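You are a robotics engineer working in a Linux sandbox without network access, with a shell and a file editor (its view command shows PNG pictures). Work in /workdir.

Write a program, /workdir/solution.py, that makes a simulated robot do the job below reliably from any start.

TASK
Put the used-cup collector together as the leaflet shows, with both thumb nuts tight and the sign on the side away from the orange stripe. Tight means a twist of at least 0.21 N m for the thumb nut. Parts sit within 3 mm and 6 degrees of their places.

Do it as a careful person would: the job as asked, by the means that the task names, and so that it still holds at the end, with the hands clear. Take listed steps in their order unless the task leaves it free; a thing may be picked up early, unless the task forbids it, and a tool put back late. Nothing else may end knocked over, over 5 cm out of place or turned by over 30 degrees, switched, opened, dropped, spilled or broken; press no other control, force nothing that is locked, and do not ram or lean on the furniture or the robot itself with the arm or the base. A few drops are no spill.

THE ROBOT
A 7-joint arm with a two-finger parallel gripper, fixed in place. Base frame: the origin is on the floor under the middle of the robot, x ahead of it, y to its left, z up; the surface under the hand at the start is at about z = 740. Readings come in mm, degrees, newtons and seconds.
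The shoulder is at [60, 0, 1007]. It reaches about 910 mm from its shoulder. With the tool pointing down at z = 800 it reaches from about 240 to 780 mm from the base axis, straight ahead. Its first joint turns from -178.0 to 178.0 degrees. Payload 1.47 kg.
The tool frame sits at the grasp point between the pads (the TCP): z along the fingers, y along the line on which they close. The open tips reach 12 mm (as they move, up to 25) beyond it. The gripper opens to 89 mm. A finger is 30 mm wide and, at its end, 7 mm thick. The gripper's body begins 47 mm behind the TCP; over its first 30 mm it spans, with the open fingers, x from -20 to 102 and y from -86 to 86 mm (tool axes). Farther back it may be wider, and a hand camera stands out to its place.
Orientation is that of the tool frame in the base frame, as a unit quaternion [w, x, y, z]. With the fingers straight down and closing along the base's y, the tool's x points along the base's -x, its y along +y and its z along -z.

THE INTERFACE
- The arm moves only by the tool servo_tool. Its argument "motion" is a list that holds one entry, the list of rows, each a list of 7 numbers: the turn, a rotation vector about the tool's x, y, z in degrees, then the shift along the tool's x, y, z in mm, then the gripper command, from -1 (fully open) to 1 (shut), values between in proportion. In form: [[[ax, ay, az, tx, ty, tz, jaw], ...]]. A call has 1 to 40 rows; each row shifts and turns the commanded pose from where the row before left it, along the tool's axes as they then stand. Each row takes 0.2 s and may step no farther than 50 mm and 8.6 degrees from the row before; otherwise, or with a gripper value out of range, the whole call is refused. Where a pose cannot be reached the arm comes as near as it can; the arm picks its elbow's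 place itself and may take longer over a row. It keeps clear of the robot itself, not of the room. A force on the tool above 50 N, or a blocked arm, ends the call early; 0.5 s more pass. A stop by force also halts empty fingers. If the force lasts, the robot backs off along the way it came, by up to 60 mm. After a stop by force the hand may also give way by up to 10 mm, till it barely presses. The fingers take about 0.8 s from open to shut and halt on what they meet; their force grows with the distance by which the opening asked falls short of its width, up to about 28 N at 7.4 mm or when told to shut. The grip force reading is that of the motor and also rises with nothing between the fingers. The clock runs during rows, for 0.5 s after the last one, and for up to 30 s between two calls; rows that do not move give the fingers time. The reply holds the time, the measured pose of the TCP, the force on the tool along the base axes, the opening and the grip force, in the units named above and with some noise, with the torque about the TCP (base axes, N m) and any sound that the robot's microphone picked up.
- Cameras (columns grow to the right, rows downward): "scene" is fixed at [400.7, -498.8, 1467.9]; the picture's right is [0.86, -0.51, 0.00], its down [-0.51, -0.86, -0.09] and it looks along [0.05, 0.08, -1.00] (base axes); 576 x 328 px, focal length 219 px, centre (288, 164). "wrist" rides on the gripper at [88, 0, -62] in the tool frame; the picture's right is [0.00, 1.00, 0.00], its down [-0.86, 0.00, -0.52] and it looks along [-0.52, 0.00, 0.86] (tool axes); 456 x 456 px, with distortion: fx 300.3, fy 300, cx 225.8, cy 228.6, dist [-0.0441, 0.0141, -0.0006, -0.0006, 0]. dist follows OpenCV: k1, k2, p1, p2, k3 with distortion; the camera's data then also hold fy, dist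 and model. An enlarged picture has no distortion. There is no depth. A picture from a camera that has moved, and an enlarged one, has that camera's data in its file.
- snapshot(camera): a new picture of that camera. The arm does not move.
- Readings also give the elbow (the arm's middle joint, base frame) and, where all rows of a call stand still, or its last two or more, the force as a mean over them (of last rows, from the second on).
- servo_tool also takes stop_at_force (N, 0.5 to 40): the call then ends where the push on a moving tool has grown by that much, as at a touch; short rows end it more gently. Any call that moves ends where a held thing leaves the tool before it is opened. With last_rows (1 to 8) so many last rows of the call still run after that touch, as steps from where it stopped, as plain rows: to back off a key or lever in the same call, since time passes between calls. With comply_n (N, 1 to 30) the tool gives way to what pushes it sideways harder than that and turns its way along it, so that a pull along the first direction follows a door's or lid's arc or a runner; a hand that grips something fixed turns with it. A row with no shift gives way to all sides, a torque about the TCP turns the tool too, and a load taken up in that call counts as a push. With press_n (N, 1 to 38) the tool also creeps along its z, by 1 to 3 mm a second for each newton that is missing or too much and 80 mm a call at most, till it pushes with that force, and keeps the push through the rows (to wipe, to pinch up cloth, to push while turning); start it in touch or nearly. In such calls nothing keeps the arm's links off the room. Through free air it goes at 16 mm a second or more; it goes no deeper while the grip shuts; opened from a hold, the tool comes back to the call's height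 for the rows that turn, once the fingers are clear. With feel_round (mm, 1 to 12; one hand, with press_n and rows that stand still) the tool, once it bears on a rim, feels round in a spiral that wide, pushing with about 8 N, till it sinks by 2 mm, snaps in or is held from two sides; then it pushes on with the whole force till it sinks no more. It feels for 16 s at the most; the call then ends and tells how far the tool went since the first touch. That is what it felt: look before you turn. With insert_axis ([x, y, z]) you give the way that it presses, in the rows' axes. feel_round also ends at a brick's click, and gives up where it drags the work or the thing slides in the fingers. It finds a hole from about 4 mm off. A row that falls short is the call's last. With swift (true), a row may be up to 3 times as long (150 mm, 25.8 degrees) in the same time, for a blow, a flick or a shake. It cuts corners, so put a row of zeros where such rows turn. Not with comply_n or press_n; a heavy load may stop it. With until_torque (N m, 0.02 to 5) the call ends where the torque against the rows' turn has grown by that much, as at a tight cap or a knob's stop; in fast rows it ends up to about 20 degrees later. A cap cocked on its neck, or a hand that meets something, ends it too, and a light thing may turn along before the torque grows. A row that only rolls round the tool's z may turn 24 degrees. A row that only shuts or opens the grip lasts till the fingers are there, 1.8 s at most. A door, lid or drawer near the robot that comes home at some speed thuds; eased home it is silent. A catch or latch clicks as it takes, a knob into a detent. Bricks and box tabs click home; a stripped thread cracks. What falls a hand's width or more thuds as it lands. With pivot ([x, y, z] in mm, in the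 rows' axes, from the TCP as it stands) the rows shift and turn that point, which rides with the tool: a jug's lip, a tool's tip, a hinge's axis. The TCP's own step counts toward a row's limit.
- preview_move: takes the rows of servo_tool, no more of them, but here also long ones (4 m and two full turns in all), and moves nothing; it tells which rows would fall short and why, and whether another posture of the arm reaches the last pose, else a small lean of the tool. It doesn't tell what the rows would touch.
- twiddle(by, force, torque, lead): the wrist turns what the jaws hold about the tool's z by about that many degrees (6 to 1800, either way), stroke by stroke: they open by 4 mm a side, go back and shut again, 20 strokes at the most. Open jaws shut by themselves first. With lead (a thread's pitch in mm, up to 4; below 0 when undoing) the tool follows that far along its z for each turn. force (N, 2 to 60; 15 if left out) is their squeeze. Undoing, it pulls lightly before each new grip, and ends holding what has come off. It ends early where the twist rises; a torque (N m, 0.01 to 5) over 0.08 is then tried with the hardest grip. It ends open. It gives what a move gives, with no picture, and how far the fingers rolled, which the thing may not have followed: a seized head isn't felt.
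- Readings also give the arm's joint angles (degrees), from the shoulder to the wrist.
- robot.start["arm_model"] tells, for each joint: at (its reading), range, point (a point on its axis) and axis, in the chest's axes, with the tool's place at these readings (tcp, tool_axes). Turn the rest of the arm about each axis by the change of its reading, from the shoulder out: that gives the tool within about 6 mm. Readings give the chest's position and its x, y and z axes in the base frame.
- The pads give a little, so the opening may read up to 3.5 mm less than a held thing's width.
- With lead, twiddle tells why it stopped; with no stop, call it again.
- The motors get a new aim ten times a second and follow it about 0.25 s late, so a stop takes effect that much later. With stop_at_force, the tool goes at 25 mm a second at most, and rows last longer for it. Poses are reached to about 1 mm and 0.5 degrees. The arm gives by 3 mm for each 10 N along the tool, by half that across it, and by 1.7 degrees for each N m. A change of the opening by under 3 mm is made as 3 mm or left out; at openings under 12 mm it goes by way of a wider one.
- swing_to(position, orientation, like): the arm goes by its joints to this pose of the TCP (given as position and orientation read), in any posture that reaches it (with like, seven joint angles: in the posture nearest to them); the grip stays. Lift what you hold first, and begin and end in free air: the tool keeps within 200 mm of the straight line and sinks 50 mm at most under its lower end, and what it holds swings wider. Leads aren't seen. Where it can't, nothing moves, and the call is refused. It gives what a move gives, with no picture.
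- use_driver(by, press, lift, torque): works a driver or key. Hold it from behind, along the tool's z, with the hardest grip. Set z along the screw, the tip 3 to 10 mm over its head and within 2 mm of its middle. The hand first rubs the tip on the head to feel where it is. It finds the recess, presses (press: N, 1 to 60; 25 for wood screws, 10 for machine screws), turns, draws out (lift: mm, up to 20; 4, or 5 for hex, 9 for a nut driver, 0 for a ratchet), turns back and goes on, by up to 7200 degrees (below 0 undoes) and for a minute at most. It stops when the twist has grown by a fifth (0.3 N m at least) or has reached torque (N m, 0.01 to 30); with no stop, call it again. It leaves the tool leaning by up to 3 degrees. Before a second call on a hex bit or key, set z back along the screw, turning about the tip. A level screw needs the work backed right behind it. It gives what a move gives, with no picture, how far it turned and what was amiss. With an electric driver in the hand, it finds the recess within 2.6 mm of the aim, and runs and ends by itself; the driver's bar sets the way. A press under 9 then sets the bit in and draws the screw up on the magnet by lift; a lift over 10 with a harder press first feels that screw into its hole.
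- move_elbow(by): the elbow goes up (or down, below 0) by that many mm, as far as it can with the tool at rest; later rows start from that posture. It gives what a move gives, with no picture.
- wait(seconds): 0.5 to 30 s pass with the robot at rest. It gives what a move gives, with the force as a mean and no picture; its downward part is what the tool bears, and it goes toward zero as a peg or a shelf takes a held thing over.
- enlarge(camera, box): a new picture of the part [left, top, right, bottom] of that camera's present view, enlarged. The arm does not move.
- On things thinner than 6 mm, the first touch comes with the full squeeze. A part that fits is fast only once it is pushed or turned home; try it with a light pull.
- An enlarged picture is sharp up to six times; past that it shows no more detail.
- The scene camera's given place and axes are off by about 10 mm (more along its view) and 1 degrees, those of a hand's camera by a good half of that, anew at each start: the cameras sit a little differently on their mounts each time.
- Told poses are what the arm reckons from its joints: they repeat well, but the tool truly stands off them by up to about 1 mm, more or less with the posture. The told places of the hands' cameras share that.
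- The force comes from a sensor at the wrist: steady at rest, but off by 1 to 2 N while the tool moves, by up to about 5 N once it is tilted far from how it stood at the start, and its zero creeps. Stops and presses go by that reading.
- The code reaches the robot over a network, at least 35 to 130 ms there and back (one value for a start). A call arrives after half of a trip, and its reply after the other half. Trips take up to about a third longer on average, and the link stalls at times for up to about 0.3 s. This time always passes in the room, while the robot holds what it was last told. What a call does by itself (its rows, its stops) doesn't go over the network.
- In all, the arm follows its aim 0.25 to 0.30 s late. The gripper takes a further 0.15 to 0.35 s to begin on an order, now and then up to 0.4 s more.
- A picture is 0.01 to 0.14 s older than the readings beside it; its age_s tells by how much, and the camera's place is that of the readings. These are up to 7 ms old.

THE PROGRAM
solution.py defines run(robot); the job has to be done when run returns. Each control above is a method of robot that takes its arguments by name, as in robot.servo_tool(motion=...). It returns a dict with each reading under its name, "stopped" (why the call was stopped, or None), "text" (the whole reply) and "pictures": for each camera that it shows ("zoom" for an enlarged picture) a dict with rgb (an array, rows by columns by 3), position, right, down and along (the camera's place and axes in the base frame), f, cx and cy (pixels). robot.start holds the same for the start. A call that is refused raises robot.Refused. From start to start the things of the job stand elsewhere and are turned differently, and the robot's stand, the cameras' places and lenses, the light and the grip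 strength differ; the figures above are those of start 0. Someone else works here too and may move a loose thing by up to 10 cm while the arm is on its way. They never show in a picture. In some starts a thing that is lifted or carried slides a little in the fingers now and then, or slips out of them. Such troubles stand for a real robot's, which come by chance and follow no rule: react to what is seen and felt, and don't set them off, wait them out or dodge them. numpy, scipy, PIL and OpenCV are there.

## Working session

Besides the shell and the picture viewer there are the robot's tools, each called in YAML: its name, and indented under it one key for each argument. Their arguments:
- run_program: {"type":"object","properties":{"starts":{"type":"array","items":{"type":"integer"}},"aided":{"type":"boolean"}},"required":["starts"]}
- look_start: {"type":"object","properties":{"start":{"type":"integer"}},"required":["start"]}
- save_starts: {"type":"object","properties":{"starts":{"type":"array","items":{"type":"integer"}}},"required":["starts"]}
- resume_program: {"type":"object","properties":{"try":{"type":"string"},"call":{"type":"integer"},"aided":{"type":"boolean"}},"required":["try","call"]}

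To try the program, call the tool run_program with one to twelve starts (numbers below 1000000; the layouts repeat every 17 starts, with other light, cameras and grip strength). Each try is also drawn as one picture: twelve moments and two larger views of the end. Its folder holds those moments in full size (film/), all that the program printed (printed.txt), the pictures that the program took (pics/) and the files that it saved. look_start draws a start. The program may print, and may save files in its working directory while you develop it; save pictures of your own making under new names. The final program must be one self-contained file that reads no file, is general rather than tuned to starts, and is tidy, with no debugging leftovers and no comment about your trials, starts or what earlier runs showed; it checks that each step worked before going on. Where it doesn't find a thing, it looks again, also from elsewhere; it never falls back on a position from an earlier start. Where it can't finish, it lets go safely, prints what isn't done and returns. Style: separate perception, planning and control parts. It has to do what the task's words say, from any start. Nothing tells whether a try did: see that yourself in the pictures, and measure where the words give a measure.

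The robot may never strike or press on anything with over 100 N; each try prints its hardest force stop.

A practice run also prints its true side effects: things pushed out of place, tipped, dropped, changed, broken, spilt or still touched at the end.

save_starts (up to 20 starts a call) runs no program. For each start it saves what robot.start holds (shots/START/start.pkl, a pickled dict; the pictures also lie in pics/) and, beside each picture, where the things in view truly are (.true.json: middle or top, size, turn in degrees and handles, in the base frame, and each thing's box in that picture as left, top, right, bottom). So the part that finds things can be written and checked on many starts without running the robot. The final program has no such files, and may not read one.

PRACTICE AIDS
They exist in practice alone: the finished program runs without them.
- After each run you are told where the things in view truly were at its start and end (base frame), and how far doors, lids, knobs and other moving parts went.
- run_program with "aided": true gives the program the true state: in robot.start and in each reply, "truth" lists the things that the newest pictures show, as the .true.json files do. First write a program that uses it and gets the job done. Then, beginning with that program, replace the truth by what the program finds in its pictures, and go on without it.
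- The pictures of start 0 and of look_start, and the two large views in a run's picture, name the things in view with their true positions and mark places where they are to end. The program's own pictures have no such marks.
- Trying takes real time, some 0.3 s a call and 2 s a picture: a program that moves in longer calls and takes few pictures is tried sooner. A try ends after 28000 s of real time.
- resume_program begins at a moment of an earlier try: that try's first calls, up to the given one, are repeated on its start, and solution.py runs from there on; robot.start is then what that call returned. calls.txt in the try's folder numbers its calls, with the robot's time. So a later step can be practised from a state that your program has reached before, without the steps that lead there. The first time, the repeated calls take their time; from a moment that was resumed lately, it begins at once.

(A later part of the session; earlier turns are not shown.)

```bash
cd /workdir/dev; ls; wc -l src/*.py dbg.py; cat build.sh; cat dbg.py
```

```text
base6.pkl
build.sh
cal17.pkl
cal19.pkl
cal21.pkl
cal22.pkl
cal25.pkl
cal26.pkl
cal29.pkl
cal33.pkl
col1.py
dbg.py
env.py
g1.py
g2.py
g3.py
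geo.py
last.sh
lay.py
lib0.py
m1.png
m2.png
m3.png
mont.py
mos.py
o1.txt
o2.txt
parts6.pkl
rl.py
show.py
src
src_v1
t1.py
t10.py
t11.py
t12.py
t13.py
t14.py
t15.py
t16.py
t2.py
t3.py
t4.py
t5.py
t6.py
t7.py
t8.py
t8b.py
t9.py
v1.py
x.py
x1.pkl
x2.pkl
   91 src/a_geometry.py
  200 src/b_shapes.py
   80 src/c_parts.py
  449 src/d_perception.py
   55 src/e_kinematics.py
  231 src/f_planning.py
   89 src/g_control.py
  516 src/h_job.py
   79 dbg.py
 1790 total
#!/bin/bash
cd /workdir/dev; cat src/*.py $@ dbg.py > ../solution.py; python -m py_compile ../solution.py && wc -l ../solution.py


# ---- development only ----
import pickle, time, traceback, copy
np.set_printoptions(suppress=True, precision=2, linewidth=250)
_LOG = []
_PARTS = {p.name: p for p in list(globals().values()) if isinstance(p, Part)}
class _Proxy:
    def __init__(s, robot, n=0):
        s.r, s.n, s.start, s.Refused, s.f = robot, n, robot.start, robot.Refused, open('calls_full.txt', 'w')
    def __getattr__(s, name):
        def call(**k):
            s.n += 1
            a = dict(k)
            if 'motion' in a: m = np.array(a.pop('motion')[0]); a['rows'] = len(m); a['sum'] = m[:, :6].sum(0).round(2).tolist(); a['jaw'] = round(m[-1, 6], 2)
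            if 'position' in a: a = {q: np.round(v, 1).tolist() for q, v in a.items() if q != 'orientation'}
            try: r = getattr(s.r, name)(**k)
            except s.Refused as e: print(s.n, name, a, 'REFUSED', e, file=s.f, flush=True); raise
            print(s.n, name, a, '->', *[r.get(q) for q in ('position', 'force', 'ft_torque', 'grip_width', 'finger_force', 'stopped') if r.get(q) is not None],
                  [l for l in r['text'].split('\n') if ':' not in l[:18] or 'sound' in l[:18]] if name != 'enlarge' else '', file=s.f, flush=True)
            s.last = r
            return r
        return call
def _overlay(view, items):
    im = (255 * (np.clip(view.rgb[..., ::-1], 0, 255) / 255.) ** .6).astype(np.uint8).copy()
    im[view.free == 0] = im[view.free == 0] * .8 + np.array([0, 0, 25])
    for k, (part, at) in enumerate(items):
        P, n = view.outline(part.shape, at, 7)
        for p in view.project(apply(at, P)):
            cv2.circle(im, tuple(np.round(p * 16).astype(int).tolist()), 12, [(0, 255, 0), (255, 0, 255)][k % 2], -1, cv2.LINE_AA, 4)
    return im
def _state(j):
    th = lambda t: (t.part.name, {k: v for k, v in t.__dict__.items() if isinstance(v, (np.ndarray, bool, np.bool_, int, float, type(None)))})
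    return dict(call=j.arm.robot.n, things=[th(t) for t in j.scene.things] if j.scene else [], held=j.held and th(j.held), hold=j.hold, grip=j.held and j.held.part.grips.index(j.grip),
                aim=j.arm.aim, tool=j.arm.tool, jaw=j.arm.jaw, opening=j.arm.opening, mount=j.camera.mount)
def note(tag, *a, view=None):
    out, items = [], []
    for i, x in enumerate(a):
        if isinstance(x, Sighting):
            items.append((a[i + 1], x.at))
            b = note.job.base.at if note.job.base else np.eye(4)
            l = inverse(b) @ x.at
            out.append('m%.2f e%.2f v%.2f at%s tilt%.1f' % (x.merit, x.edges, x.in_view, l[:3, 3].round(1), angle_between(l[:3, 2], Z)))
        elif isinstance(x, Part): out.insert(0, x.name)
        elif isinstance(x, float): out.append('%.2f' % x)
        else: out.append(str(x)[:40] if isinstance(x, str) and x.startswith('stopped in') else str(x))
    k = len(_LOG)
    print(f'{k}/{note.job.arm.robot.n} {tag}:', *out, file=note.f, flush=True)
    _LOG.append(dict(tag=tag, items=[(p.name, at) for p, at in items], pic=getattr(view, 'raw', None), **_state(note.job)))
    if view is not None:
        im = _overlay(view, items); cv2.putText(im, f'{k} {tag}', (3, 14), 0, .55, (0, 255, 255), 1); cv2.imwrite('n%03d.png' % k, im)
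_view_init = View.__init__
def _vi(self, camera, picture, tcp, opening):
    _view_init(self, camera, picture, tcp, opening); self.raw = dict(picture, tcp=tcp, opening=opening)
View.__init__ = _vi
_asm_init = Assembly.__init__
def _ai(self, robot):
    _asm_init(self, robot); note.job = self
Assembly.__init__ = _ai
def resume(robot, folder, k):
    D = pickle.load(open(f'/workdir/runs/{folder}/log.pkl', 'rb')); e = D['log'][k]
    now = robot.start; robot.start = D['start']; job = Assembly(robot); robot.n = e['call']
    if 'position' not in now: now = robot.wait(seconds=.5)
    job.arm._read(now); job.arm.aim, job.arm.jaw, job.camera.mount = e['aim'], e['jaw'], e['mount']
    job.scene = Scene(D['site'], job.kinematics.shoulder, D['start']['pictures']['scene']['position']); job.planner = Planner(job.kinematics, job.scene, job.camera)
    def th(x):
        t = Thing(_PARTS[x[0]], None); t.__dict__.update(x[1]); return t
    job.scene.things = [th(x) for x in e['things']]; job.held, job.hold = e['held'] and th(e['held']), e['hold']
    job.grip = job.held and job.held.part.grips[e.get('grip') or 0]
    job.base = job.scene.of(BASE)[0]
    return job
_run = run
def run(robot):
    t0 = time.time(); note.f = open('notes.txt', 'w')
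    try: globals().get('experiment', _run)(_Proxy(robot))
    except Exception: traceback.print_exc(limit=-2)
    print('real %.0f s, cpu %.0f s' % (time.time() - t0, time.process_time()))
    j = note.job
    pickle.dump(dict(log=_LOG, start=dict(j.start), site=j.scene and j.scene.site), open('log.pkl', 'wb'))
```

```bash
cd /workdir/dev; cat src/a_geometry.py src/b_shapes.py src/c_parts.py
```

```text
"""Assembles the used-cup collector as its leaflet shows.

Lengths are in mm and angles in degrees. A pose is a 4 x 4 matrix.

  geometry    small helpers for poses
  parts       what the parts look like and where they belong
  perception  finds and measures parts in the hand camera's pictures
  planning    arm postures, free paths and grasps
  control     moves the arm and the gripper
  the job     the leaflet's steps, each one checked
"""
import itertools

import cv2
import numpy as np
from scipy.optimize import least_squares
from scipy.spatial.transform import Rotation


# ============================================================================
# Geometry
# ============================================================================

X, Y, Z = np.eye(3)


def unit(v):
    v = np.asarray(v, float)
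    return v / np.maximum(np.linalg.norm(v, axis=-1, keepdims=True), 1e-12)


def turn(axis, angle):
    return Rotation.from_rotvec(unit(axis) * angle, degrees=True).as_matrix()


def turn_vector(rotation):
    return Rotation.from_matrix(rotation).as_rotvec(degrees=True)


def turn_between(a, b):
    """The smallest rotation that takes direction a to direction b."""
    axis = np.cross(a, b)
    return turn(axis if np.linalg.norm(axis) > 1e-9 else np.cross(a, [.6, .8, 0]), angle_between(a, b))


def angle_between(a, b):
    return np.degrees(np.arccos(np.clip(unit(a) @ unit(b), -1, 1)))


def heading(v):
    return np.degrees(np.arctan2(v[1], v[0]))


def wrap(angle):
    return (angle + 180) % 360 - 180


def pose(position=(0, 0, 0), rotation=np.eye(3)):
    matrix = np.eye(4)
    matrix[:3, :3], matrix[:3, 3] = rotation, position
    return matrix


def twist(values):
    """The pose made of a shift and a rotation vector, six numbers in all."""
    return pose(values[:3], Rotation.from_rotvec(values[3:], degrees=True).as_matrix())


def twist_of(matrix):
    return np.r_[matrix[:3, 3], turn_vector(matrix[:3, :3])]


def inverse(matrix):
    return pose(-matrix[:3, :3].T @ matrix[:3, 3], matrix[:3, :3].T)


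def apply(matrix, points):
    return np.asarray(points, float) @ matrix[:3, :3].T + matrix[:3, 3]


def shifted(matrix, shift):
    return pose(matrix[:3, 3] + shift, matrix[:3, :3])


def between(a, b, share):
    return a @ twist(share * twist_of(inverse(a) @ b))


HALF_TURN = pose(rotation=turn(Z, 180))


# ============================================================================
# Parts
# ============================================================================

def _line(a, b, spacing):
    count = np.linalg.norm(b - a) / spacing
    count = int(np.clip(max(count, min(4 * count, 8)), 1, 120))  # short edges get more than their share
    steps = (np.arange(count)[:, None] + .5) / count
    return a + steps * (b - a), np.tile(unit(b - a), (count, 1))


class Lathe:
    """A body turned about an upright axis, from its closed (radius, height) profile."""
    CELL = .1

    def __init__(self, profile, at=(0, 0), soft=()):
        self.profile, self.at, self.soft = np.array(profile, float), np.r_[at, 0.], soft
        self.low = self.profile.min(0) - 1
        cells = np.round((self.profile - self.low) / self.CELL).astype(np.int32)
        cells[self.profile[:, 0] == 0, 0] = 0
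        self.section = np.zeros(cells.max(0)[::-1] + 10, np.uint8)
        cv2.fillPoly(self.section, [cells], 1)
        self.section = cv2.erode(self.section, np.ones((5, 5), np.uint8)) > 0

    def contains(self, points):
        p = points - self.at
        column = (np.hypot(p[..., 0], p[..., 1]) - self.low[0]) / self.CELL
        row = (p[..., 2] - self.low[1]) / self.CELL
        rows, columns = self.section.shape
        return self.section[np.clip(row, 0, rows - 1).astype(int), np.clip(column, 0, columns - 1).astype(int)]

    def edges(self, eye, spacing):
        """Its sharp rims, and its flanks and soft rims where they outline it for the eye."""
        eye = eye - self.at
        steps = np.roll(self.profile, -1, 0) - self.profile
        for i, (r, z) in enumerate(self.profile):
            if r == 0:
                continue
            a = np.linspace(0, 2 * np.pi, int(np.clip(2 * np.pi * r / spacing, 10, 200)), endpoint=False)
            if i in self.soft:
                sight = np.c_[np.full(len(a), z - eye[2]), eye[0] * np.cos(a) + eye[1] * np.sin(a) - r]
                a = a[(sight @ steps[i - 1]) * (sight @ steps[i]) < 0]
            yield (self.at + np.c_[r * np.cos(a), r * np.sin(a), np.full(len(a), z)],
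                   np.c_[-np.sin(a), np.cos(a), 0 * a])
            widening, rise = steps[i]
            if rise > 1.6:
                cosine = (r + (eye[2] - z) * widening / rise) / max(np.hypot(*eye[:2]), 1e-6)
                for side in (-1, 1) if abs(cosine) < .95 else ():
                    a = np.arctan2(eye[1], eye[0]) + side * np.arccos(cosine)
                    out = np.array([np.cos(a), np.sin(a), 0])
                    foot = self.at + r * out + z * Z
                    yield _line(foot, foot + widening * out + rise * Z, spacing)


class Block:
    """A box whose upright corners may be rounded."""

    def __init__(self, size, heights, at=(0, 0), corner=0.):
        self.half = np.r_[size, heights[1] - heights[0]] / 2
        self.middle, self.corner = np.r_[at, np.mean(heights)], corner

    def contains(self, points, margin=.2):
        out = np.abs(points - self.middle) - (self.half - margin)
        rounded = np.hypot(*np.moveaxis(np.maximum(out[..., :2] + self.corner, 0), -1, 0))
        return (rounded <= self.corner) & (out[..., 2] < 0)

    def edges(self, eye, spacing):
        for along in range(2 if self.corner else 3):
            reach = np.eye(3)[along] * (self.half[along] - self.corner)
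            for signs in itertools.product((-1, 1), repeat=2):
                middle = self.middle + np.insert(signs, along, 0) * self.half
                yield _line(middle - reach, middle + reach, spacing)


class Hole:
    """A piece that is cut out of the others."""

    def __init__(self, piece):
        self.piece, self.edges = piece, piece.edges

    def contains(self, points):
        return np.any([self.piece.contains(points + shift) for shift in .5 * np.r_[np.eye(3), -np.eye(3)]], 0)


class Shape:
    """Pieces joined to one rigid body."""

    def __init__(self, *pieces):
        self.pieces = pieces

    def contains(self, points):
        inside = np.zeros(points.shape[:-1], bool)
        for piece in self.pieces:
            if isinstance(piece, Hole):
                inside[inside] = ~piece.contains(points[inside])
            else:
                inside |= piece.contains(points)
        return inside

    def edges(self, eye, spacing):
        lines = [line for piece in self.pieces for line in piece.edges(eye, spacing)]
        return np.vstack([points for points, _ in lines]), np.vstack([ways for _, ways in lines])

    def hides(self, points, eye, depth=150):
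        steps = np.r_[np.arange(.6, 12, .8), np.arange(12, depth, 2.)]
        return self.contains(points[:, None] + unit(eye - points)[:, None] * steps[:, None]).any(1)


def disc(radius, low, high, at=(0, 0)):
    return Lathe([(0, low), (radius, low), (radius, high), (0, high)], at)


class Bulk:
    """An upright box (length, width) or cylinder (diameter,) that a thing fills."""

    def __init__(self, size, heights, at=(0, 0), bore=0):
        self.round, self.bore = len(size) == 1, bore
        self.half = np.array([size[0], size[-1], heights[1] - heights[0]]) / 2
        self.middle = np.r_[at, np.mean(heights)]

    def distance(self, points):
        out = np.abs(points - self.middle)
        if self.round:
            radius = np.hypot(out[..., 0], out[..., 1])
            across = np.maximum(radius - self.half[0], self.bore / 2 - radius if self.bore else -np.inf)
            out = np.stack([across, out[..., 2] - self.half[2]], -1)
        else:
            out = out - self.half
        return np.linalg.norm(np.maximum(out, 0), axis=-1) + np.minimum(out.max(-1), 0)

    def skin(self, spacing):
        """Points on its surface."""
        x, y, z = (np.linspace(-h, h, int(2 * h / spacing) + 2) for h in self.half)
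        if self.round:
            a = np.linspace(0, 2 * np.pi, 16, endpoint=False)
            points = [(self.half[0] * np.cos(b), self.half[0] * np.sin(b), h) for b in a for h in z]
        else:
            points = [p for p in itertools.product(x, y, z) if (np.abs(p) >= self.half - 1e-6).any()]
        return self.middle + np.array(points)


class Grip:
    """A way to hold a part: the fingers close on `point`, which lies `bite` behind their tips.

    With `corner`, a direction, it is the fingertips' foremost corner that way that goes to the point.
    """

    def __init__(self, point, bite, width, opening, spins=(0,), leans=range(-140, 141, 10), corner=None):
        self.point, self.bite, self.width, self.opening = np.array(point, float), bite, width, opening
        self.spins, self.leans, self.corner = spins, leans, corner


class Part:
    """A kind of thing: its looks, the room it takes, the ways it can lie on the table and how it is held.

    Its frame has the origin under its middle and z up, as it stands in the collector.
    """

    def __init__(self, name, shape, bulk, paint, painted=None, rests=(np.eye(4),), symmetry=0, landmark=None,
                 grips=(), stopovers=None):
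        self.name, self.shape, self.bulk, self.paint = name, shape, bulk, paint
        self.rests, self.grips = rests, grips  # of each, the usual one comes first
        self.stopovers = stopovers or rests[:2]  # the ways it may be set down to be taken anew
        self.symmetry = symmetry  # the turn about z after which it looks the same; 0 if it is round
        self.landmark = landmark  # a round piece of it that is quick to find, and where that sits
        self.skin = np.vstack([piece.skin(15) for piece in bulk])
        low, high = self.skin.min(0), self.skin.max(0)
        self.middle, self.size = (low + high) / 2, np.linalg.norm(high - low)
        tried = np.random.default_rng(0).uniform(low, high, (6000, 3))
        self.flecks = tried[(painted or shape).contains(tried)][:40]


class Thing:
    """A part in its present place."""

    def __init__(self, part, at):
        self.part, self.at = part, at
        self.loose = bool(part.grips)  # it is still to be fitted
        self.doubtful = False          # it may lie otherwise than `at` says
        self.source = at               # where it was last picked up
        self.seat = None               # where it is to go
        self.tried = []                # the tool poses from which taking it came to nothing

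    @property
    def middle(self):
        return apply(self.at, self.part.middle)

    @property
    def skin(self):
        return apply(self.at, self.part.skin)

    @property
    def upright(self):
        return self.at[2, 2] > .97


def lying(tilt, height):
    return pose((0, 0, height), turn(Y, tilt))


TABLE = 740.
DECK = 14.      # top of the base's slab
SPIGOT_Y = 82.  # the tubes' seats, to either side of the middle
POST_Y = 147.
POST_TOP = 167.
PLATE_FOOT = DECK + 130
PLATE_TOP = 6.
COLLAR_TOP = 22.
SLOT_X = 45.
SLOT_TOP = 20.
SPOUT = 38.     # length of the funnel's spout
LEDGE = 59.     # height of the ledge in the funnel
THREAD = 7.5    # a nut drops onto its post till it stands this far above the plate
PITCH = 1.25
SIDES = (-1, 1)

_SPIGOT = [(0, DECK), (42.4, DECK), (42.4, DECK + 7), (39, DECK + 12), (0, DECK + 12)]
_SPIGOTS = [Lathe(_SPIGOT, (0, side * SPIGOT_Y), soft=[2]) for side in SIDES]
_RING = Lathe([(27.9, DECK), (32, DECK), (32, DECK + 8), (29.4, DECK + 8), (27.9, DECK + 6.5)], soft=[4])
_POSTS = [Lathe([(0, DECK), (4, DECK), (4, POST_TOP - 1.2), (3, POST_TOP), (0, POST_TOP)],
                (0, side * POST_Y), soft=[2]) for side in SIDES]
_COLLAR = Lathe([(10.5, PLATE_TOP), (19, PLATE_TOP), (19, COLLAR_TOP), (12, COLLAR_TOP), (10.5, COLLAR_TOP - 1.5)],
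                soft=[0, 4])

SLOT = Shape(Block((10.8, 66.8), (PLATE_TOP, SLOT_TOP), (SLOT_X, 0), corner=2),
             Hole(Block((4.7, 60.7), (PLATE_TOP, SLOT_TOP), (SLOT_X, 0))))
SPIGOT = Part("spigot", Shape(Lathe(_SPIGOT, soft=[2])), [Bulk((85,), (DECK, DECK + 12))], "dark")
COLLAR = Part("collar", Shape(_COLLAR), [Bulk((38,), (PLATE_TOP, COLLAR_TOP))], "dark")
BASE = Part("base", Shape(*_SPIGOTS, _RING, *_POSTS),
            [Bulk((116, 330), (0, DECK))] + [Bulk((8,), (0, POST_TOP), (0, side * POST_Y)) for side in SIDES]
            + [Bulk((85,), (0, DECK + 12), (0, side * SPIGOT_Y)) for side in SIDES],
            "dark", Shape(*_SPIGOTS), symmetry=360, landmark=(SPIGOT, (0, SPIGOT_Y, 0)))
BOTTLE = Part("drain bottle",
              Shape(Lathe([(0, 0), (27, 0), (27, 93), (15.5, 108), (15.5, 120), (13.5, 120), (13.5, 2), (0, 2)],
                          soft=[2, 3, 6])),
              [Bulk((54,), (0, 100)), Bulk((31,), (100, 120))], "pale",
              Shape(disc(24, 5, 85)), [np.eye(4), lying(90, 27)],
              grips=[Grip((0, 0, 78), 14, 54, 74), Grip((0, 0, 45), 14, 54, 66)])
TUBE = Part("cup tube", Shape(Lathe([(43, 0), (46, 0), (46, 130), (43, 130)])),
            [Bulk((92,), (0, 130))], "green", rests=[np.eye(4), lying(90, 46)],
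            grips=[Grip((0, 44.5, 116), 14, 4, 34, (0, 180), range(-20, 21, 10)),
                   Grip((0, 44.5, 114), 0, 4, 34, (0, 180), range(-65, 66, 10), corner=-Z)])
PLATE = Part("top plate",
             Shape(Block((110, 330), (1, PLATE_TOP), corner=12), _COLLAR, *SLOT.pieces,
                   *[Hole(disc(radius, 1, PLATE_TOP, (0, side * y)))
                     for radius, y in ((41.45, SPIGOT_Y), (4.7, POST_Y)) for side in SIDES]),
             [Bulk((110, 330), (0, PLATE_TOP)), Bulk((38,), (0, COLLAR_TOP)),
              Bulk((11, 67), (0, SLOT_TOP), (SLOT_X, 0))], "dark", rests=[pose((0, 0, 9))], symmetry=360,
             landmark=(COLLAR, (0, 0, 0)),
             grips=[Grip((0, 0, 14), 6, 38, 46, spins=(0, 180, 90, 270), leans=(0, -5, 5, -10, 10))])
NUT = Part("thumb nut",
           Shape(Lathe([(5, 0), (8.7, 0), (8.7, 5), (14.05, 5), (14.6, 5.6), (14.6, 14), (14.05, 15), (4.35, 15),
                        (4.35, .7)], soft=[4, 5, 8])),
           [Bulk((30,), (0, 15))], "neutral", rests=[np.eye(4), lying(90, 15), lying(180, 15)],
           stopovers=[np.eye(4), lying(90, 15), lying(90, 22)],
           grips=[Grip((0, 0, 10), 7, 30, 46), Grip((0, 0, 14), 0, 30, 40, corner=Z)])
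FUNNEL = Part("drain funnel",
              Shape(Lathe([(7.5, 0), (8.6, 0), (10, 1.5), (10, SPOUT), (16.5, SPOUT), (29, 53.7), (29, 70), (26.5, 70),
                           (26.5, LEDGE), (21, LEDGE), (21, 52), (7.5, 40)], soft=[0, 1, 2, 3, 4, 5, 8, 10, 11])),
              [Bulk((20,), (0, SPOUT)), Bulk((44,), (SPOUT, LEDGE)), Bulk((58,), (47, 70), bore=53)], "orange",
              rests=[np.eye(4), lying(70.5, 9.9), lying(180, 70)], stopovers=[lying(70.5, 9.9)],
              grips=[Grip((0, 0, 62), 9, 58, 74), Grip((0, 0, 69), 0, 58, 68, corner=Z)])
STRAINER = Part("strainer",
                Shape(Lathe([(0, 0), (24.75, 0), (24.75, 3), (6.5, 3), (6.5, 24), (5.5, 25), (0, 25)], soft=[1, 4])),
                [Bulk((49.5,), (0, 3)), Bulk((13,), (0, 25))], "neutral",
                rests=[np.eye(4), lying(130, 20.1)], stopovers=[np.eye(4), lying(55, 21)],
                grips=[Grip((0, 0, 19), 7, 13, 22), Grip((0, 0, 1.5), 7, 49.5, 66)])
SIGN = Part("sign", Shape(Block((4, 60), (0, 110))), [Bulk((4, 60), (0, 110))], "yellow",
            Shape(Block((4, 56), (20, 108))), [np.eye(4), lying(90, 2)], symmetry=180,
            stopovers=[lying(90, 2)],
            grips=[Grip((0, 0, 94), 14, 4, 28, spins=[90]),
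                   Grip((1.7, 0, 85), 0, 60, 69, (0, 180), range(-125, 126, 10), corner=X)])
SIGN_HOLDER = Part("sign's holder", Shape(Block((11, 67), (0, 16))), [Bulk((12, 68), (0, 16))], "blue", symmetry=180)
FUNNEL_STAND = Part("funnel's stand", Shape(Lathe([(10.5, 0), (16, 0), (16, 36), (11.5, 36), (10.5, 35)], soft=[0, 4])),
                    [Bulk((32,), (0, 36), bore=22)], "blue")

KIT = {PLATE: 1, TUBE: 2, BOTTLE: 1, FUNNEL: 1, SIGN: 1, STRAINER: 1, NUT: 2}
HOLDERS = {FUNNEL: FUNNEL_STAND, SIGN: SIGN_HOLDER}  # what keeps these upright on the table
```

```bash
cd /workdir/dev; cat src/d_perception.py
```

```text
# ============================================================================
# Perception
# ============================================================================

FINGER_WIDTH = 30
FINGER = (0, 18, 38, 50, 75), (7, 10, 16, 36, 42)  # its thickness at these distances behind the tip


def tip_reach(opening):
    """How far the fingertips stand out beyond the TCP: the fingers swing on 55 mm links."""
    return np.sqrt(55 ** 2 - (opening / 2 - 9) ** 2) - 29.9


def finger_corners(opening):
    """For each finger, the corners of its tapering stretches, in the tool frame."""
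    sections = list(zip(*FINGER))
    return [np.array([(edge * FINGER_WIDTH / 2, side * (opening / 2 + y), tip_reach(opening) - back)
                      for back, thickness in stretch for y in (0, thickness) for edge in SIDES])
            for side in SIDES for stretch in zip(sections, sections[1:])]


def hidden(points, eye, things):
    """Which points lie behind one of these things."""
    behind = np.zeros(len(points), bool)
    ways, lengths = unit(eye - points), np.linalg.norm(eye - points, axis=1)
    for thing in things:
        back = inverse(thing.at)
        for bulk in thing.part.bulk:
            offset, radius = apply(thing.at, bulk.middle) - points, np.linalg.norm(bulk.half)
            near = np.flatnonzero(~behind & (np.linalg.norm(np.cross(offset, ways), axis=1) < radius))
            gone, least = np.full(len(near), 5.), np.full(len(near), np.inf)
            for _ in range(14 if len(near) else 0):
                ahead = bulk.distance(apply(back, points[near] + gone[:, None] * ways[near]))
                gone, least = np.minimum(gone + np.maximum(ahead, 3), lengths[near]), np.minimum(least, ahead)
            behind[near] = least < .7
    return behind


class Camera:
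    """The hand camera: its told place on the tool, and how it truly sits on its mount."""

    def __init__(self, picture, tool):
        self.on_tool = inverse(tool) @ pose(picture["position"], self.axes(picture))
        self.focal, self.centre = picture["f"], np.array([picture["cx"], picture["cy"]])
        self.width = picture["rgb"].shape[1]
        self.mount = np.eye(4)
        cast = picture["rgb"][-56:-16, np.r_[10:50, -50:-10]].mean((0, 1))  # the black fingers fill these corners
        self.balance = (cast.mean() / cast).clip(.6, 1.6).astype(np.float32)

    @staticmethod
    def axes(picture):
        return Rotation.from_matrix(np.c_[picture["right"], picture["down"], picture["along"]]).as_matrix()

    def box_around(self, tool, points):
        """The square of the picture that holds these points."""
        seen = apply(inverse(tool @ self.on_tool @ self.mount), points)
        pixels = np.clip(seen[:, :2] / np.maximum(seen[:, 2:], 1) * self.focal + self.centre, 0, self.width)
        low, high = pixels.min(0), pixels.max(0)
        side = int(np.clip((high - low).max() + 10, self.width / 5, self.width))
        left, top = np.clip((low + high - side) / 2, 0, self.width - side).astype(int).tolist()
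        return [left, top, left + side, top + side]


class View:
    """One undistorted picture of the hand camera."""

    def __init__(self, camera, picture, tcp, opening):
        self.camera, self.tool = camera, pose(tcp, camera.axes(picture) @ camera.on_tool[:3, :3].T)
        self.told = self.tool @ camera.on_tool
        self.focal, self.centre = picture["f"], np.array([picture["cx"], picture["cy"]]) - .5
        self.rgb = cv2.GaussianBlur(picture["rgb"] * camera.balance, (0, 0), .9)
        self.free = np.zeros(self.rgb.shape[:2], np.uint8)
        self.free[4:-4, 4:-4] = 1
        for corners in finger_corners(opening):
            self.cover(apply(self.tool, corners))
        across, down = (cv2.Sobel(self.rgb, cv2.CV_32F, dx, 1 - dx, scale=1 / 8) for dx in (1, 0))
        xx, yy, xy = (across ** 2).sum(2), (down ** 2).sum(2), (across * down).sum(2)
        self.grain = max(np.sqrt(np.median(xx + yy)), .5)
        self._directions = {0: np.dstack([xx - yy, 2 * xy]) / (xx + yy + (2.5 * self.grain) ** 2)[..., None]}
        self._paints = {}

    @property
    def pose(self):
        return self.told @ self.camera.mount

    def project(self, points, camera_pose=None):
        seen = apply(inverse(self.pose if camera_pose is None else camera_pose), points)
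        return seen[..., :2] / np.maximum(seen[..., 2:], 1) * self.focal + self.centre

    def scale(self, point):
        """mm per pixel at a point."""
        return np.linalg.norm(point - self.pose[:3, 3]) / self.focal

    def cover(self, corners, margin=1.):
        """Leaves out the stretch of the picture that a convex thing hides."""
        hull = cv2.convexHull(np.clip(self.project(corners), -5000, 5000).astype(np.int32))
        cv2.fillPoly(self.free, [hull], 0)
        cv2.polylines(self.free, [hull], True, 0, 4 + int(2 * margin / self.scale(corners.mean(0))))

    def read(self, layer, pixels):
        """A layer's values at these pixels, and whether each is in clear view."""
        x, y = (np.clip(pixels[..., i] + .5, 0, layer.shape[1 - i] - 1).astype(int) for i in (0, 1))
        return layer[y, x], self.free[y, x] > 0

    def directions(self, blur):
        """The edges' doubled normal directions; near unit length on any clear edge."""
        blur = round(blur)
        if blur not in self._directions:
            self._directions[blur] = cv2.GaussianBlur(self._directions[0], (0, 0), blur)
        return self._directions[blur]

    def paint(self, name):
        """Where the picture has this kind of colour."""
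        if name not in self._paints:
            r, g, b = np.moveaxis(self.rgb + 4, 2, 0)
            neutral = (np.abs(np.log(b / r) - .05) < .25) & (np.abs(np.log(g * g / (r * b))) < .25)
            self._paints[name] = {
                "green": (g > 1.25 * r) & (g > .98 * b),
                "orange": (r > 1.35 * g) & (r > 1.7 * b),
                "yellow": (g > 1.4 * b) & (r > .9 * g) & (r < 1.4 * g),
                "blue": (b > 1.25 * r) & (b > g),
                "dark": neutral & (g < .9 * np.median(g)),
                "pale": neutral & (g > .6 * np.median(g)),
                "neutral": neutral}[name]
        return self._paints[name]

    def outline(self, shape, at, spacing=5, blockers=()):
        """The shape's edge points that the camera can see, and their normals in the picture."""
        eye = apply(inverse(at), self.pose[:3, 3])
        points, ways = shape.edges(eye, spacing * self.scale(at[:3, 3]))
        pixels = self.project(apply(at, points))
        keep = (np.abs(pixels / len(self.free) - .5) < .6).all(1)
        keep[keep] = ~shape.hides(points[keep], eye)
        keep[keep] = ~hidden(apply(at, points[keep]), self.pose[:3, 3], blockers)
        along = unit(self.project(apply(at, points[keep] + .1 * ways[keep])) - pixels[keep])
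        return points[keep], np.c_[along[:, 1], -along[:, 0]]

    def edge_match(self, points, normals, blur=0):
        """How well sets of points lie on edges with these normals (up to 1), and the share in view."""
        found, clear = self.read(self.directions(blur), self.project(points))
        wanted = np.c_[normals[:, 0] ** 2 - normals[:, 1] ** 2, 2 * normals[:, 0] * normals[:, 1]]
        count = clear.sum(-1)
        return ((found * wanted).sum(-1) * clear).sum(-1) / np.maximum(count, 12), count / max(len(normals), 1)

    def paint_match(self, name, points):
        """The share of each set of points that has this colour, and the share in view."""
        found, clear = self.read(self.paint(name), self.project(points))
        return (found & clear).sum(-1) / np.maximum(clear.sum(-1), 1), clear.mean(-1)

    def nearest_edges(self, pixels, normals, reach):
        """For each pixel, how far along its normal the nearest clear edge is, and how sure that is."""
        steps = np.arange(-reach - 1, reach + 1.01, .5)
        colours = 0
        for aside in (-2, 0, 2):
            grid = pixels[:, None] + normals[:, None] * steps[:, None] + aside * normals[:, None, ::-1] * [1, -1]
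            colours += cv2.remap(self.rgb, grid.astype(np.float32), None, cv2.INTER_CUBIC,
                                 borderMode=cv2.BORDER_REPLICATE) / 3
        slope = np.linalg.norm(colours[:, 2:] - colours[:, :-2], axis=2) / self.grain
        before, here, after, steps = slope[:, :-2], slope[:, 1:-1], slope[:, 2:], steps[2:-2]
        merit = ((here > before) & (here >= after)) * (
            np.minimum(here, 8) * np.exp(-(steps / reach) ** 2) + .01 * here)
        best = np.arange(len(pixels)), merit.argmax(1)
        bend = np.minimum(before[best] - 2 * here[best] + after[best], -1e-6)
        offsets = steps[best[1]] + np.clip(.25 * (before[best] - after[best]) / bend, -.5, .5)
        return offsets, np.clip((here[best] - 1.3) / 3, 0, 1) * (merit[best] > 0) * self.read(self.free, pixels)[1]


class Sighting:
    """A part's pose as some pictures show it, with the share of its edges that were found there."""

    def __init__(self, views, part, at, blockers):
        self.at, seen = at, []
        # Pictures from different postures disagree by a fraction of a millimetre.
        play = np.array(list(itertools.product(np.arange(-.9, 1, .3) if len(views) > 1 else [0], repeat=2)))
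        for view in views:
            points, normals = view.outline(part.shape, at, blockers=blockers)
            edges, clear = view.edge_match(apply(at, points) + (play @ view.pose[:3, :2].T)[:, None], normals)
            seen.append((edges.max(), view.paint_match(part.paint, apply(at, part.flecks))[0],
                         clear.mean() * len(points) / max(len(view.outline(part.shape, at)[0]), 1)))
        shown = np.array(seen)[:, 2]
        self.edges, paint, self.in_view = np.average(seen, 0, shown + 1e-6)
        enough = np.minimum(shown / .3, 1).sum() / min(len(views), 2)
        self.merit = self.edges * min(1, .5 + paint) * min(1, enough)


def measure(views, part, guess, spread, blockers=(), frame=None):
    """Fits a part's edges to one or more pictures.

    `spread` is how far the guess may be off, as a twist in `frame` (the part's middle, level, if left out).
    """
    frame = pose(apply(guess, part.middle)) if frame is None else frame
    spread, local = np.maximum(spread, 1e-3), inverse(frame) @ guess

    def placed(values):
        return frame @ twist(values) @ local

    def outlines(values, spacing):
        every = [(view, *view.outline(part.shape, placed(values), spacing, blockers)) for view in views]
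        return [outline for outline in every if len(outline[1]) >= 12]

    def narrow():
        """Narrows the spread down by trying many poses on ever less blurred edges."""
        random = np.random.default_rng(0)
        values, scatter = np.zeros(6), np.diag(spread ** 2.)
        for remaining in range(6, 0, -1):
            tried = np.vstack([values, random.multivariate_normal(values, scatter, 500)])
            turns = Rotation.from_rotvec(tried[:, 3:], degrees=True).as_matrix()
            merit = -.002 * ((tried / spread) ** 2).sum(1)
            for view, points, normals in outlines(values, 8):
                moved = apply(frame, apply(local, points) @ turns.transpose(0, 2, 1) + tried[:, None, :3])
                blur = np.clip(.4 * np.abs(np.diff(view.project(moved[:40]), axis=0)).mean(), 1, 2 * remaining)
                match, in_view = view.edge_match(moved, normals, blur)
                merit += match * np.sqrt(in_view / max(in_view[0], .05)).clip(0, 1) / len(views)
            best = tried[np.argsort(-merit)[:20]]
            values, scatter = best[:5].mean(0), np.cov(best.T) + .02 * scatter
        return values

    def settle(values):
        """Moves the pose till the part's outline lies on the pictures' edges."""
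        for reach in (5, 4, 3, 3, 2.5, 2.5):
            stiffness, pull = np.diag(2 / spread ** 2), -2 * values / spread ** 2
            for view, points, normals in outlines(values, 5):
                pixels = view.project(apply(placed(values), points))
                offsets, weights = view.nearest_edges(pixels, normals, reach)
                weights = weights / (1 + (offsets / (.35 * reach)) ** 2) ** 1.5
                effect = np.array([((view.project(apply(placed(values + nudge), points)) - pixels) * normals).sum(1)
                                   for nudge in 1e-3 * np.eye(6)]) / 1e-3
                stiffness, pull = stiffness + (effect * weights) @ effect.T, pull + (effect * weights) @ offsets
            values = values + np.linalg.solve(stiffness, pull)
        return Sighting(views, part, placed(values), blockers)

    near, far = settle(np.zeros(6)), settle(narrow())
    return far if far.edges > near.edges + .015 else near


class Ground:
    """The heights of the table and of the upright things on it, around a place."""
    CELL, REACH = 3, 390

    def __init__(self, centre, things):
        self.corner, span = centre[:2] - self.REACH, np.arange(0, 2 * self.REACH, self.CELL)
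        places = np.dstack([*np.meshgrid(*(self.corner[:, None] + span), indexing="ij"), np.zeros((len(span),) * 2)])
        self.heights = np.full(places.shape[:2], TABLE)
        for thing in things:
            for bulk in thing.part.bulk if thing.upright else ():
                places[..., 2] = level = apply(thing.at, bulk.middle)[2]
                above = bulk.distance(apply(inverse(thing.at), places) * [1, 1, 0] + bulk.middle * Z) < -1
                if bulk.half[0] > 5:  # nothing comes to rest on a post
                    self.heights[above] = np.maximum(self.heights[above], level + bulk.half[2])

    def dropped(self, origins, part, way):
        """These origins, raised or lowered till the part, turned this way, bears on the ground."""
        middle = apply(way, part.middle)
        points = apply(way, part.skin)
        points = points[points[:, 2] < middle[2] + 1]
        places = origins[:, None, :2] + (middle + .8 * (points - middle))[:, :2]
        x, y = np.moveaxis(np.clip((places - self.corner) / self.CELL + .5, 0, len(self.heights) - 1).astype(int), -1, 0)
        return np.c_[origins[:, :2], (self.heights[x, y] - points[:, 2]).max(1)]


def candidates(views, part, ways, places, step, agreeing, most=6, ground=None):
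    """The likeliest poses of a part that lies in one of these ways at one of these places, or on the ground there.

    A pose counts for as much as the weakest of its `agreeing` best pictures makes of it.
    """
    anchor = part.middle
    if part.landmark and not ground:
        landmark, anchor = part.landmark
        near = candidates(views, landmark, part.rests[:1], places, step, agreeing, 10)
        places = np.vstack([places[:0]] + [grid(pose([*at[:2, 3], places[0, 2]]), (-4, 5), (-4, 5), 4) for at in near])
    found = []
    for way in ways:
        origins = places - apply(way, anchor) * [1, 1, 0]
        origins = ground.dropped(origins, part, way) if ground else origins
        flecks = origins[:, None] + apply(way, part.flecks[:12])
        painted = np.array([np.all(np.greater(view.paint_match(part.paint, flecks), .55), 0) for view in views])
        likely = np.flatnonzero(painted.sum(0) >= agreeing)
        tiles = np.unique((places[likely, :2] - places[:1, :2]) // 90, axis=0, return_inverse=True)[1].ravel()
        for tile in np.unique(tiles):
            members = likely[tiles == tile]
            merits = np.zeros((len(views), len(members)))
            for i in np.flatnonzero(painted[:, members].any(1)):
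                points, normals = views[i].outline(part.shape, shifted(way, origins[members].mean(0)),
                                                   max(3, part.size / 40 / views[i].scale(origins[members[0]])))
                blur = .5 * step / views[i].scale(origins[members[0]])
                match, in_view = views[i].edge_match(origins[members, None] + apply(way, points), normals, blur)
                merits[i] = match * painted[i, members] * np.minimum(in_view / .8, 1)
            merits = np.sort(merits, 0)[-agreeing]
            for _ in range(2):
                best = merits.argmax()
                found.append((merits[best], shifted(way, origins[members[best]])))
                merits[np.linalg.norm(places[members] - places[members[best]], axis=1) < 20] = 0
    chosen = []
    for merit, at in sorted(found, key=lambda item: -item[0]):
        if len(chosen) < most and merit > .05 and not any(same_pose(part, at, other, 12, 20) for other in chosen):
            chosen.append(at)
    return chosen


def same_pose(part, a, b, distance, angle):
    """Whether two poses of a part agree, but for turns that do not show."""
    spin = angle_between(a[:3, 0], b[:3, 0]) if part.symmetry else 0
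    spin = min(spin, 180 - spin) if part.symmetry == 180 else spin
    return (np.linalg.norm(apply(a, part.middle) - apply(b, part.middle)) < distance
            and max(angle_between(a[:3, 2], b[:3, 2]), spin) < angle)


def ways_to_lie(part, rest):
    """The rest pose, turned about the upright in steps fine enough for a search."""
    if not part.symmetry and abs(rest[2, 2]) > .99:
        return [rest]
    span = part.symmetry if part.symmetry and rest[2, 2] > .99 else 360
    return [pose(rotation=turn(Z, a)) @ rest for a in np.arange(0, span, np.clip(1500 / part.size, 4, 15))]


def grid(frame, x_range, y_range, step):
    return apply(frame, list(itertools.product(np.arange(*x_range, step), np.arange(*y_range, step), [0])))


def calibrate(camera, sightings, base):
    """Sets the camera's mount so that all (view, pose) sightings of the base agree; returns the base's pose."""
    marks = np.array([(x, y, DECK + 8) for x in (-40, 40) for y in (-120, 0, 120)]
                     + [(0, side * POST_Y, .7 * POST_TOP) for side in SIDES])
    seen = [view.project(apply(at, marks)) for view, at in sightings]
    spread = np.array([8, 8, 8, 1, 1, 1, 30, 30, 1, .15, .15, 5])

    def misses(values):
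        points = apply(base @ twist(values[6:]), marks)
        return np.r_[np.ravel([(view.project(points, view.told @ twist(values[:6])) - pixels)
                               * view.scale(base[:3, 3]) / .6 for (view, _), pixels in zip(sightings, seen)]),
                     values / spread]

    values = least_squares(misses, np.zeros(12), loss="soft_l1").x
    camera.mount = twist(values[:6])
    return base @ twist(values[6:])


def slack(shift, rise, tilt, spin):
    """How far a pose may be off: level and upright, in mm, then in tilt and in spin."""
    return np.array([shift, shift, rise, tilt, tilt, spin], float)


def levelled(at, height=TABLE):
    """The upright pose at this height that has the same place and heading."""
    return pose([*at[:2, 3], height], turn(Z, heading(at[:3, 0])))


def settled(part, at, level):
    """The pose set right for a part that rests on a table at this level, or None if it does not."""
    for rest in part.rests:
        down = at[:3, :3] @ rest[2, :3]
        if angle_between(down, Z) < 6:
            middle, rotation = apply(at, part.middle), turn_between(down, Z) @ at[:3, :3]
            height = level + apply(rest, part.middle)[2]
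            if abs(height - middle[2]) < 5:
                return pose([*middle[:2], height] - rotation @ part.middle, rotation)
    return None


def find(views, part, places, step, taken, count=1):
    """The poses of up to `count` parts of a kind that lie flat on the table, apart from the things `taken`."""
    found, spread = [], slack(5, 4, 3, 3) if part is PLATE else slack(5, 1.5, 1.5, 6)
    for rest in part.rests:
        for guess in candidates(views, part, ways_to_lie(part, rest), places, step, 2, 2 + 2 * count):
            paints = [(view, *view.paint_match(part.paint, apply(guess, part.flecks))) for view in views]
            showing = sorted((item for item in paints if item[2] > .75),
                             key=lambda item: -item[1] / item[0].scale(guess[:3, 3]))
            sightings = sorted((measure([view], part, guess, spread) for view, _, _ in showing[:3]),
                               key=lambda sighting: -sighting.merit)[:2]
            if len(sightings) == 2 and same_pose(part, sightings[0].at, sightings[1].at, 10, 15):
                found.append((np.mean([sighting.merit for sighting in sightings]), sightings[0].at))
        chosen = []
        for merit, at in sorted(found, key=lambda item: -item[0]):
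            others = taken + [Thing(part, other) for _, other in chosen]
            if merit > .48 and len(chosen) < count and not any(overlap(Thing(part, at), other) for other in others):
                chosen.append((merit, at))
        if len(chosen) == count and chosen[-1][0] > .68:
            break
    return [right_way_round(views, part, at) for _, at in chosen]


def ways_to_fall(part):
    """The ways a part may come to lie among other things, in steps fine enough for a search."""
    if part is PLATE:
        return ways_to_lie(part, np.eye(4))
    step = 15 if part.size > 80 else 30
    ways = [turn(Z, angle) @ turn(Y, tilt) for tilt in range(0, 91 if part in (TUBE, SIGN) else 181, step)
            for angle in np.linspace(0, 360, max(1, int(360 * np.sin(np.radians(tilt)) / step)), endpoint=False)]
    if part is SIGN:
        ways += [turn(Z, angle) @ turn(Y, tilt) @ turn(Z, roll) for angle in range(0, 180, step)
                 for tilt, roll in [(0, 0)] + [(90, roll) for roll in range(step, 180, step)]]
    return [pose(rotation=way) for way in ways]


def find_fallen(views, part, centre, reach, step, others):
    """Sightings of a part that lies anyhow on the table or on the other things near a place, the best first."""
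    solids = [(Bulk((4000, 4000), (0, TABLE)), np.eye(4))] + [
        (bulk, other.at) for other in others if other.part is not HOLDERS.get(part) for bulk in other.part.bulk]
    places = grid(pose(centre * [1, 1, 0]), (-reach, reach + 1), (-reach, reach + 1), step)
    standing = [other for other in others if other.part is not HOLDERS.get(part)]
    sightings = []
    for guess in candidates(views, part, ways_to_fall(part), places, step, 2, 16, Ground(centre, standing)):
        sighting = measure(views, part, guess, slack(step * .7 + 1, part.size / 30, 7, 7), others)
        points = apply(sighting.at, part.shape.edges(np.array([300., 0, 0]), 5)[0])
        sunk = -min(bulk.distance(apply(inverse(at), points)).min() for bulk, at in solids)
        sighting.merit *= 1 / (1 + (max(sunk - 1.2, 0) / 4) ** 2)
        sighting.at = right_way_round(views, part, sighting.at)
        sightings.append(sighting)
    return sorted(sightings, key=lambda sighting: -sighting.merit)


def overlap(a, b):
    """Whether one thing would stand inside the other."""
    if HOLDERS.get(a.part) is b.part or HOLDERS.get(b.part) is a.part:
        return False
    return any(piece.distance(apply(inverse(outer.at), inner.middle)) < 0
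               for inner, outer in ((a, b), (b, a)) for piece in outer.part.bulk)


def slot_match(view, plate):
    points, normals = view.outline(SLOT, plate, 3)
    return max(np.prod(view.edge_match(apply(shifted(plate, plate[:3, 0] * dx), points), normals))
               for dx in np.arange(-2, 2.1, .5)) if len(points) else 0


def text_match(view, sign):
    """How much darker the sign's upper half is than its lower half."""
    halves = np.array([[(0, y, z + low) for y in range(-24, 25) for z in range(46)] for low in (5, 59)])
    red, clear = view.read(view.rgb[..., 0], view.project(apply(sign, halves)))
    return np.log(red[0].mean() / red[1].mean()) * (clear.mean() > .95)


def right_way_round(views, part, at):
    """Tells apart two poses with the same outline: by the slot of the plate, and by the text of a fallen sign."""
    if part is PLATE:
        return max(at, at @ HALF_TURN, key=lambda plate: sum(slot_match(view, plate) for view in views))
    if part is SIGN and abs(at[2, 2]) < .7:
        return max(at, at @ pose(2 * SIGN.middle, turn(X, 180)),
                   key=lambda sign: sum(text_match(view, sign) for view in views))
    return at


def stripe_share(view, base):
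    """How much of the stripe's place on the base's -x face is orange, and the share of it in view."""
    rows = np.array([[(-58, y, z) for y in range(-40, 41, 4)] for z in range(2, 13)])
    orange, in_view = view.paint_match("orange", apply(base, rows))
    return orange.max(), in_view.mean()
```

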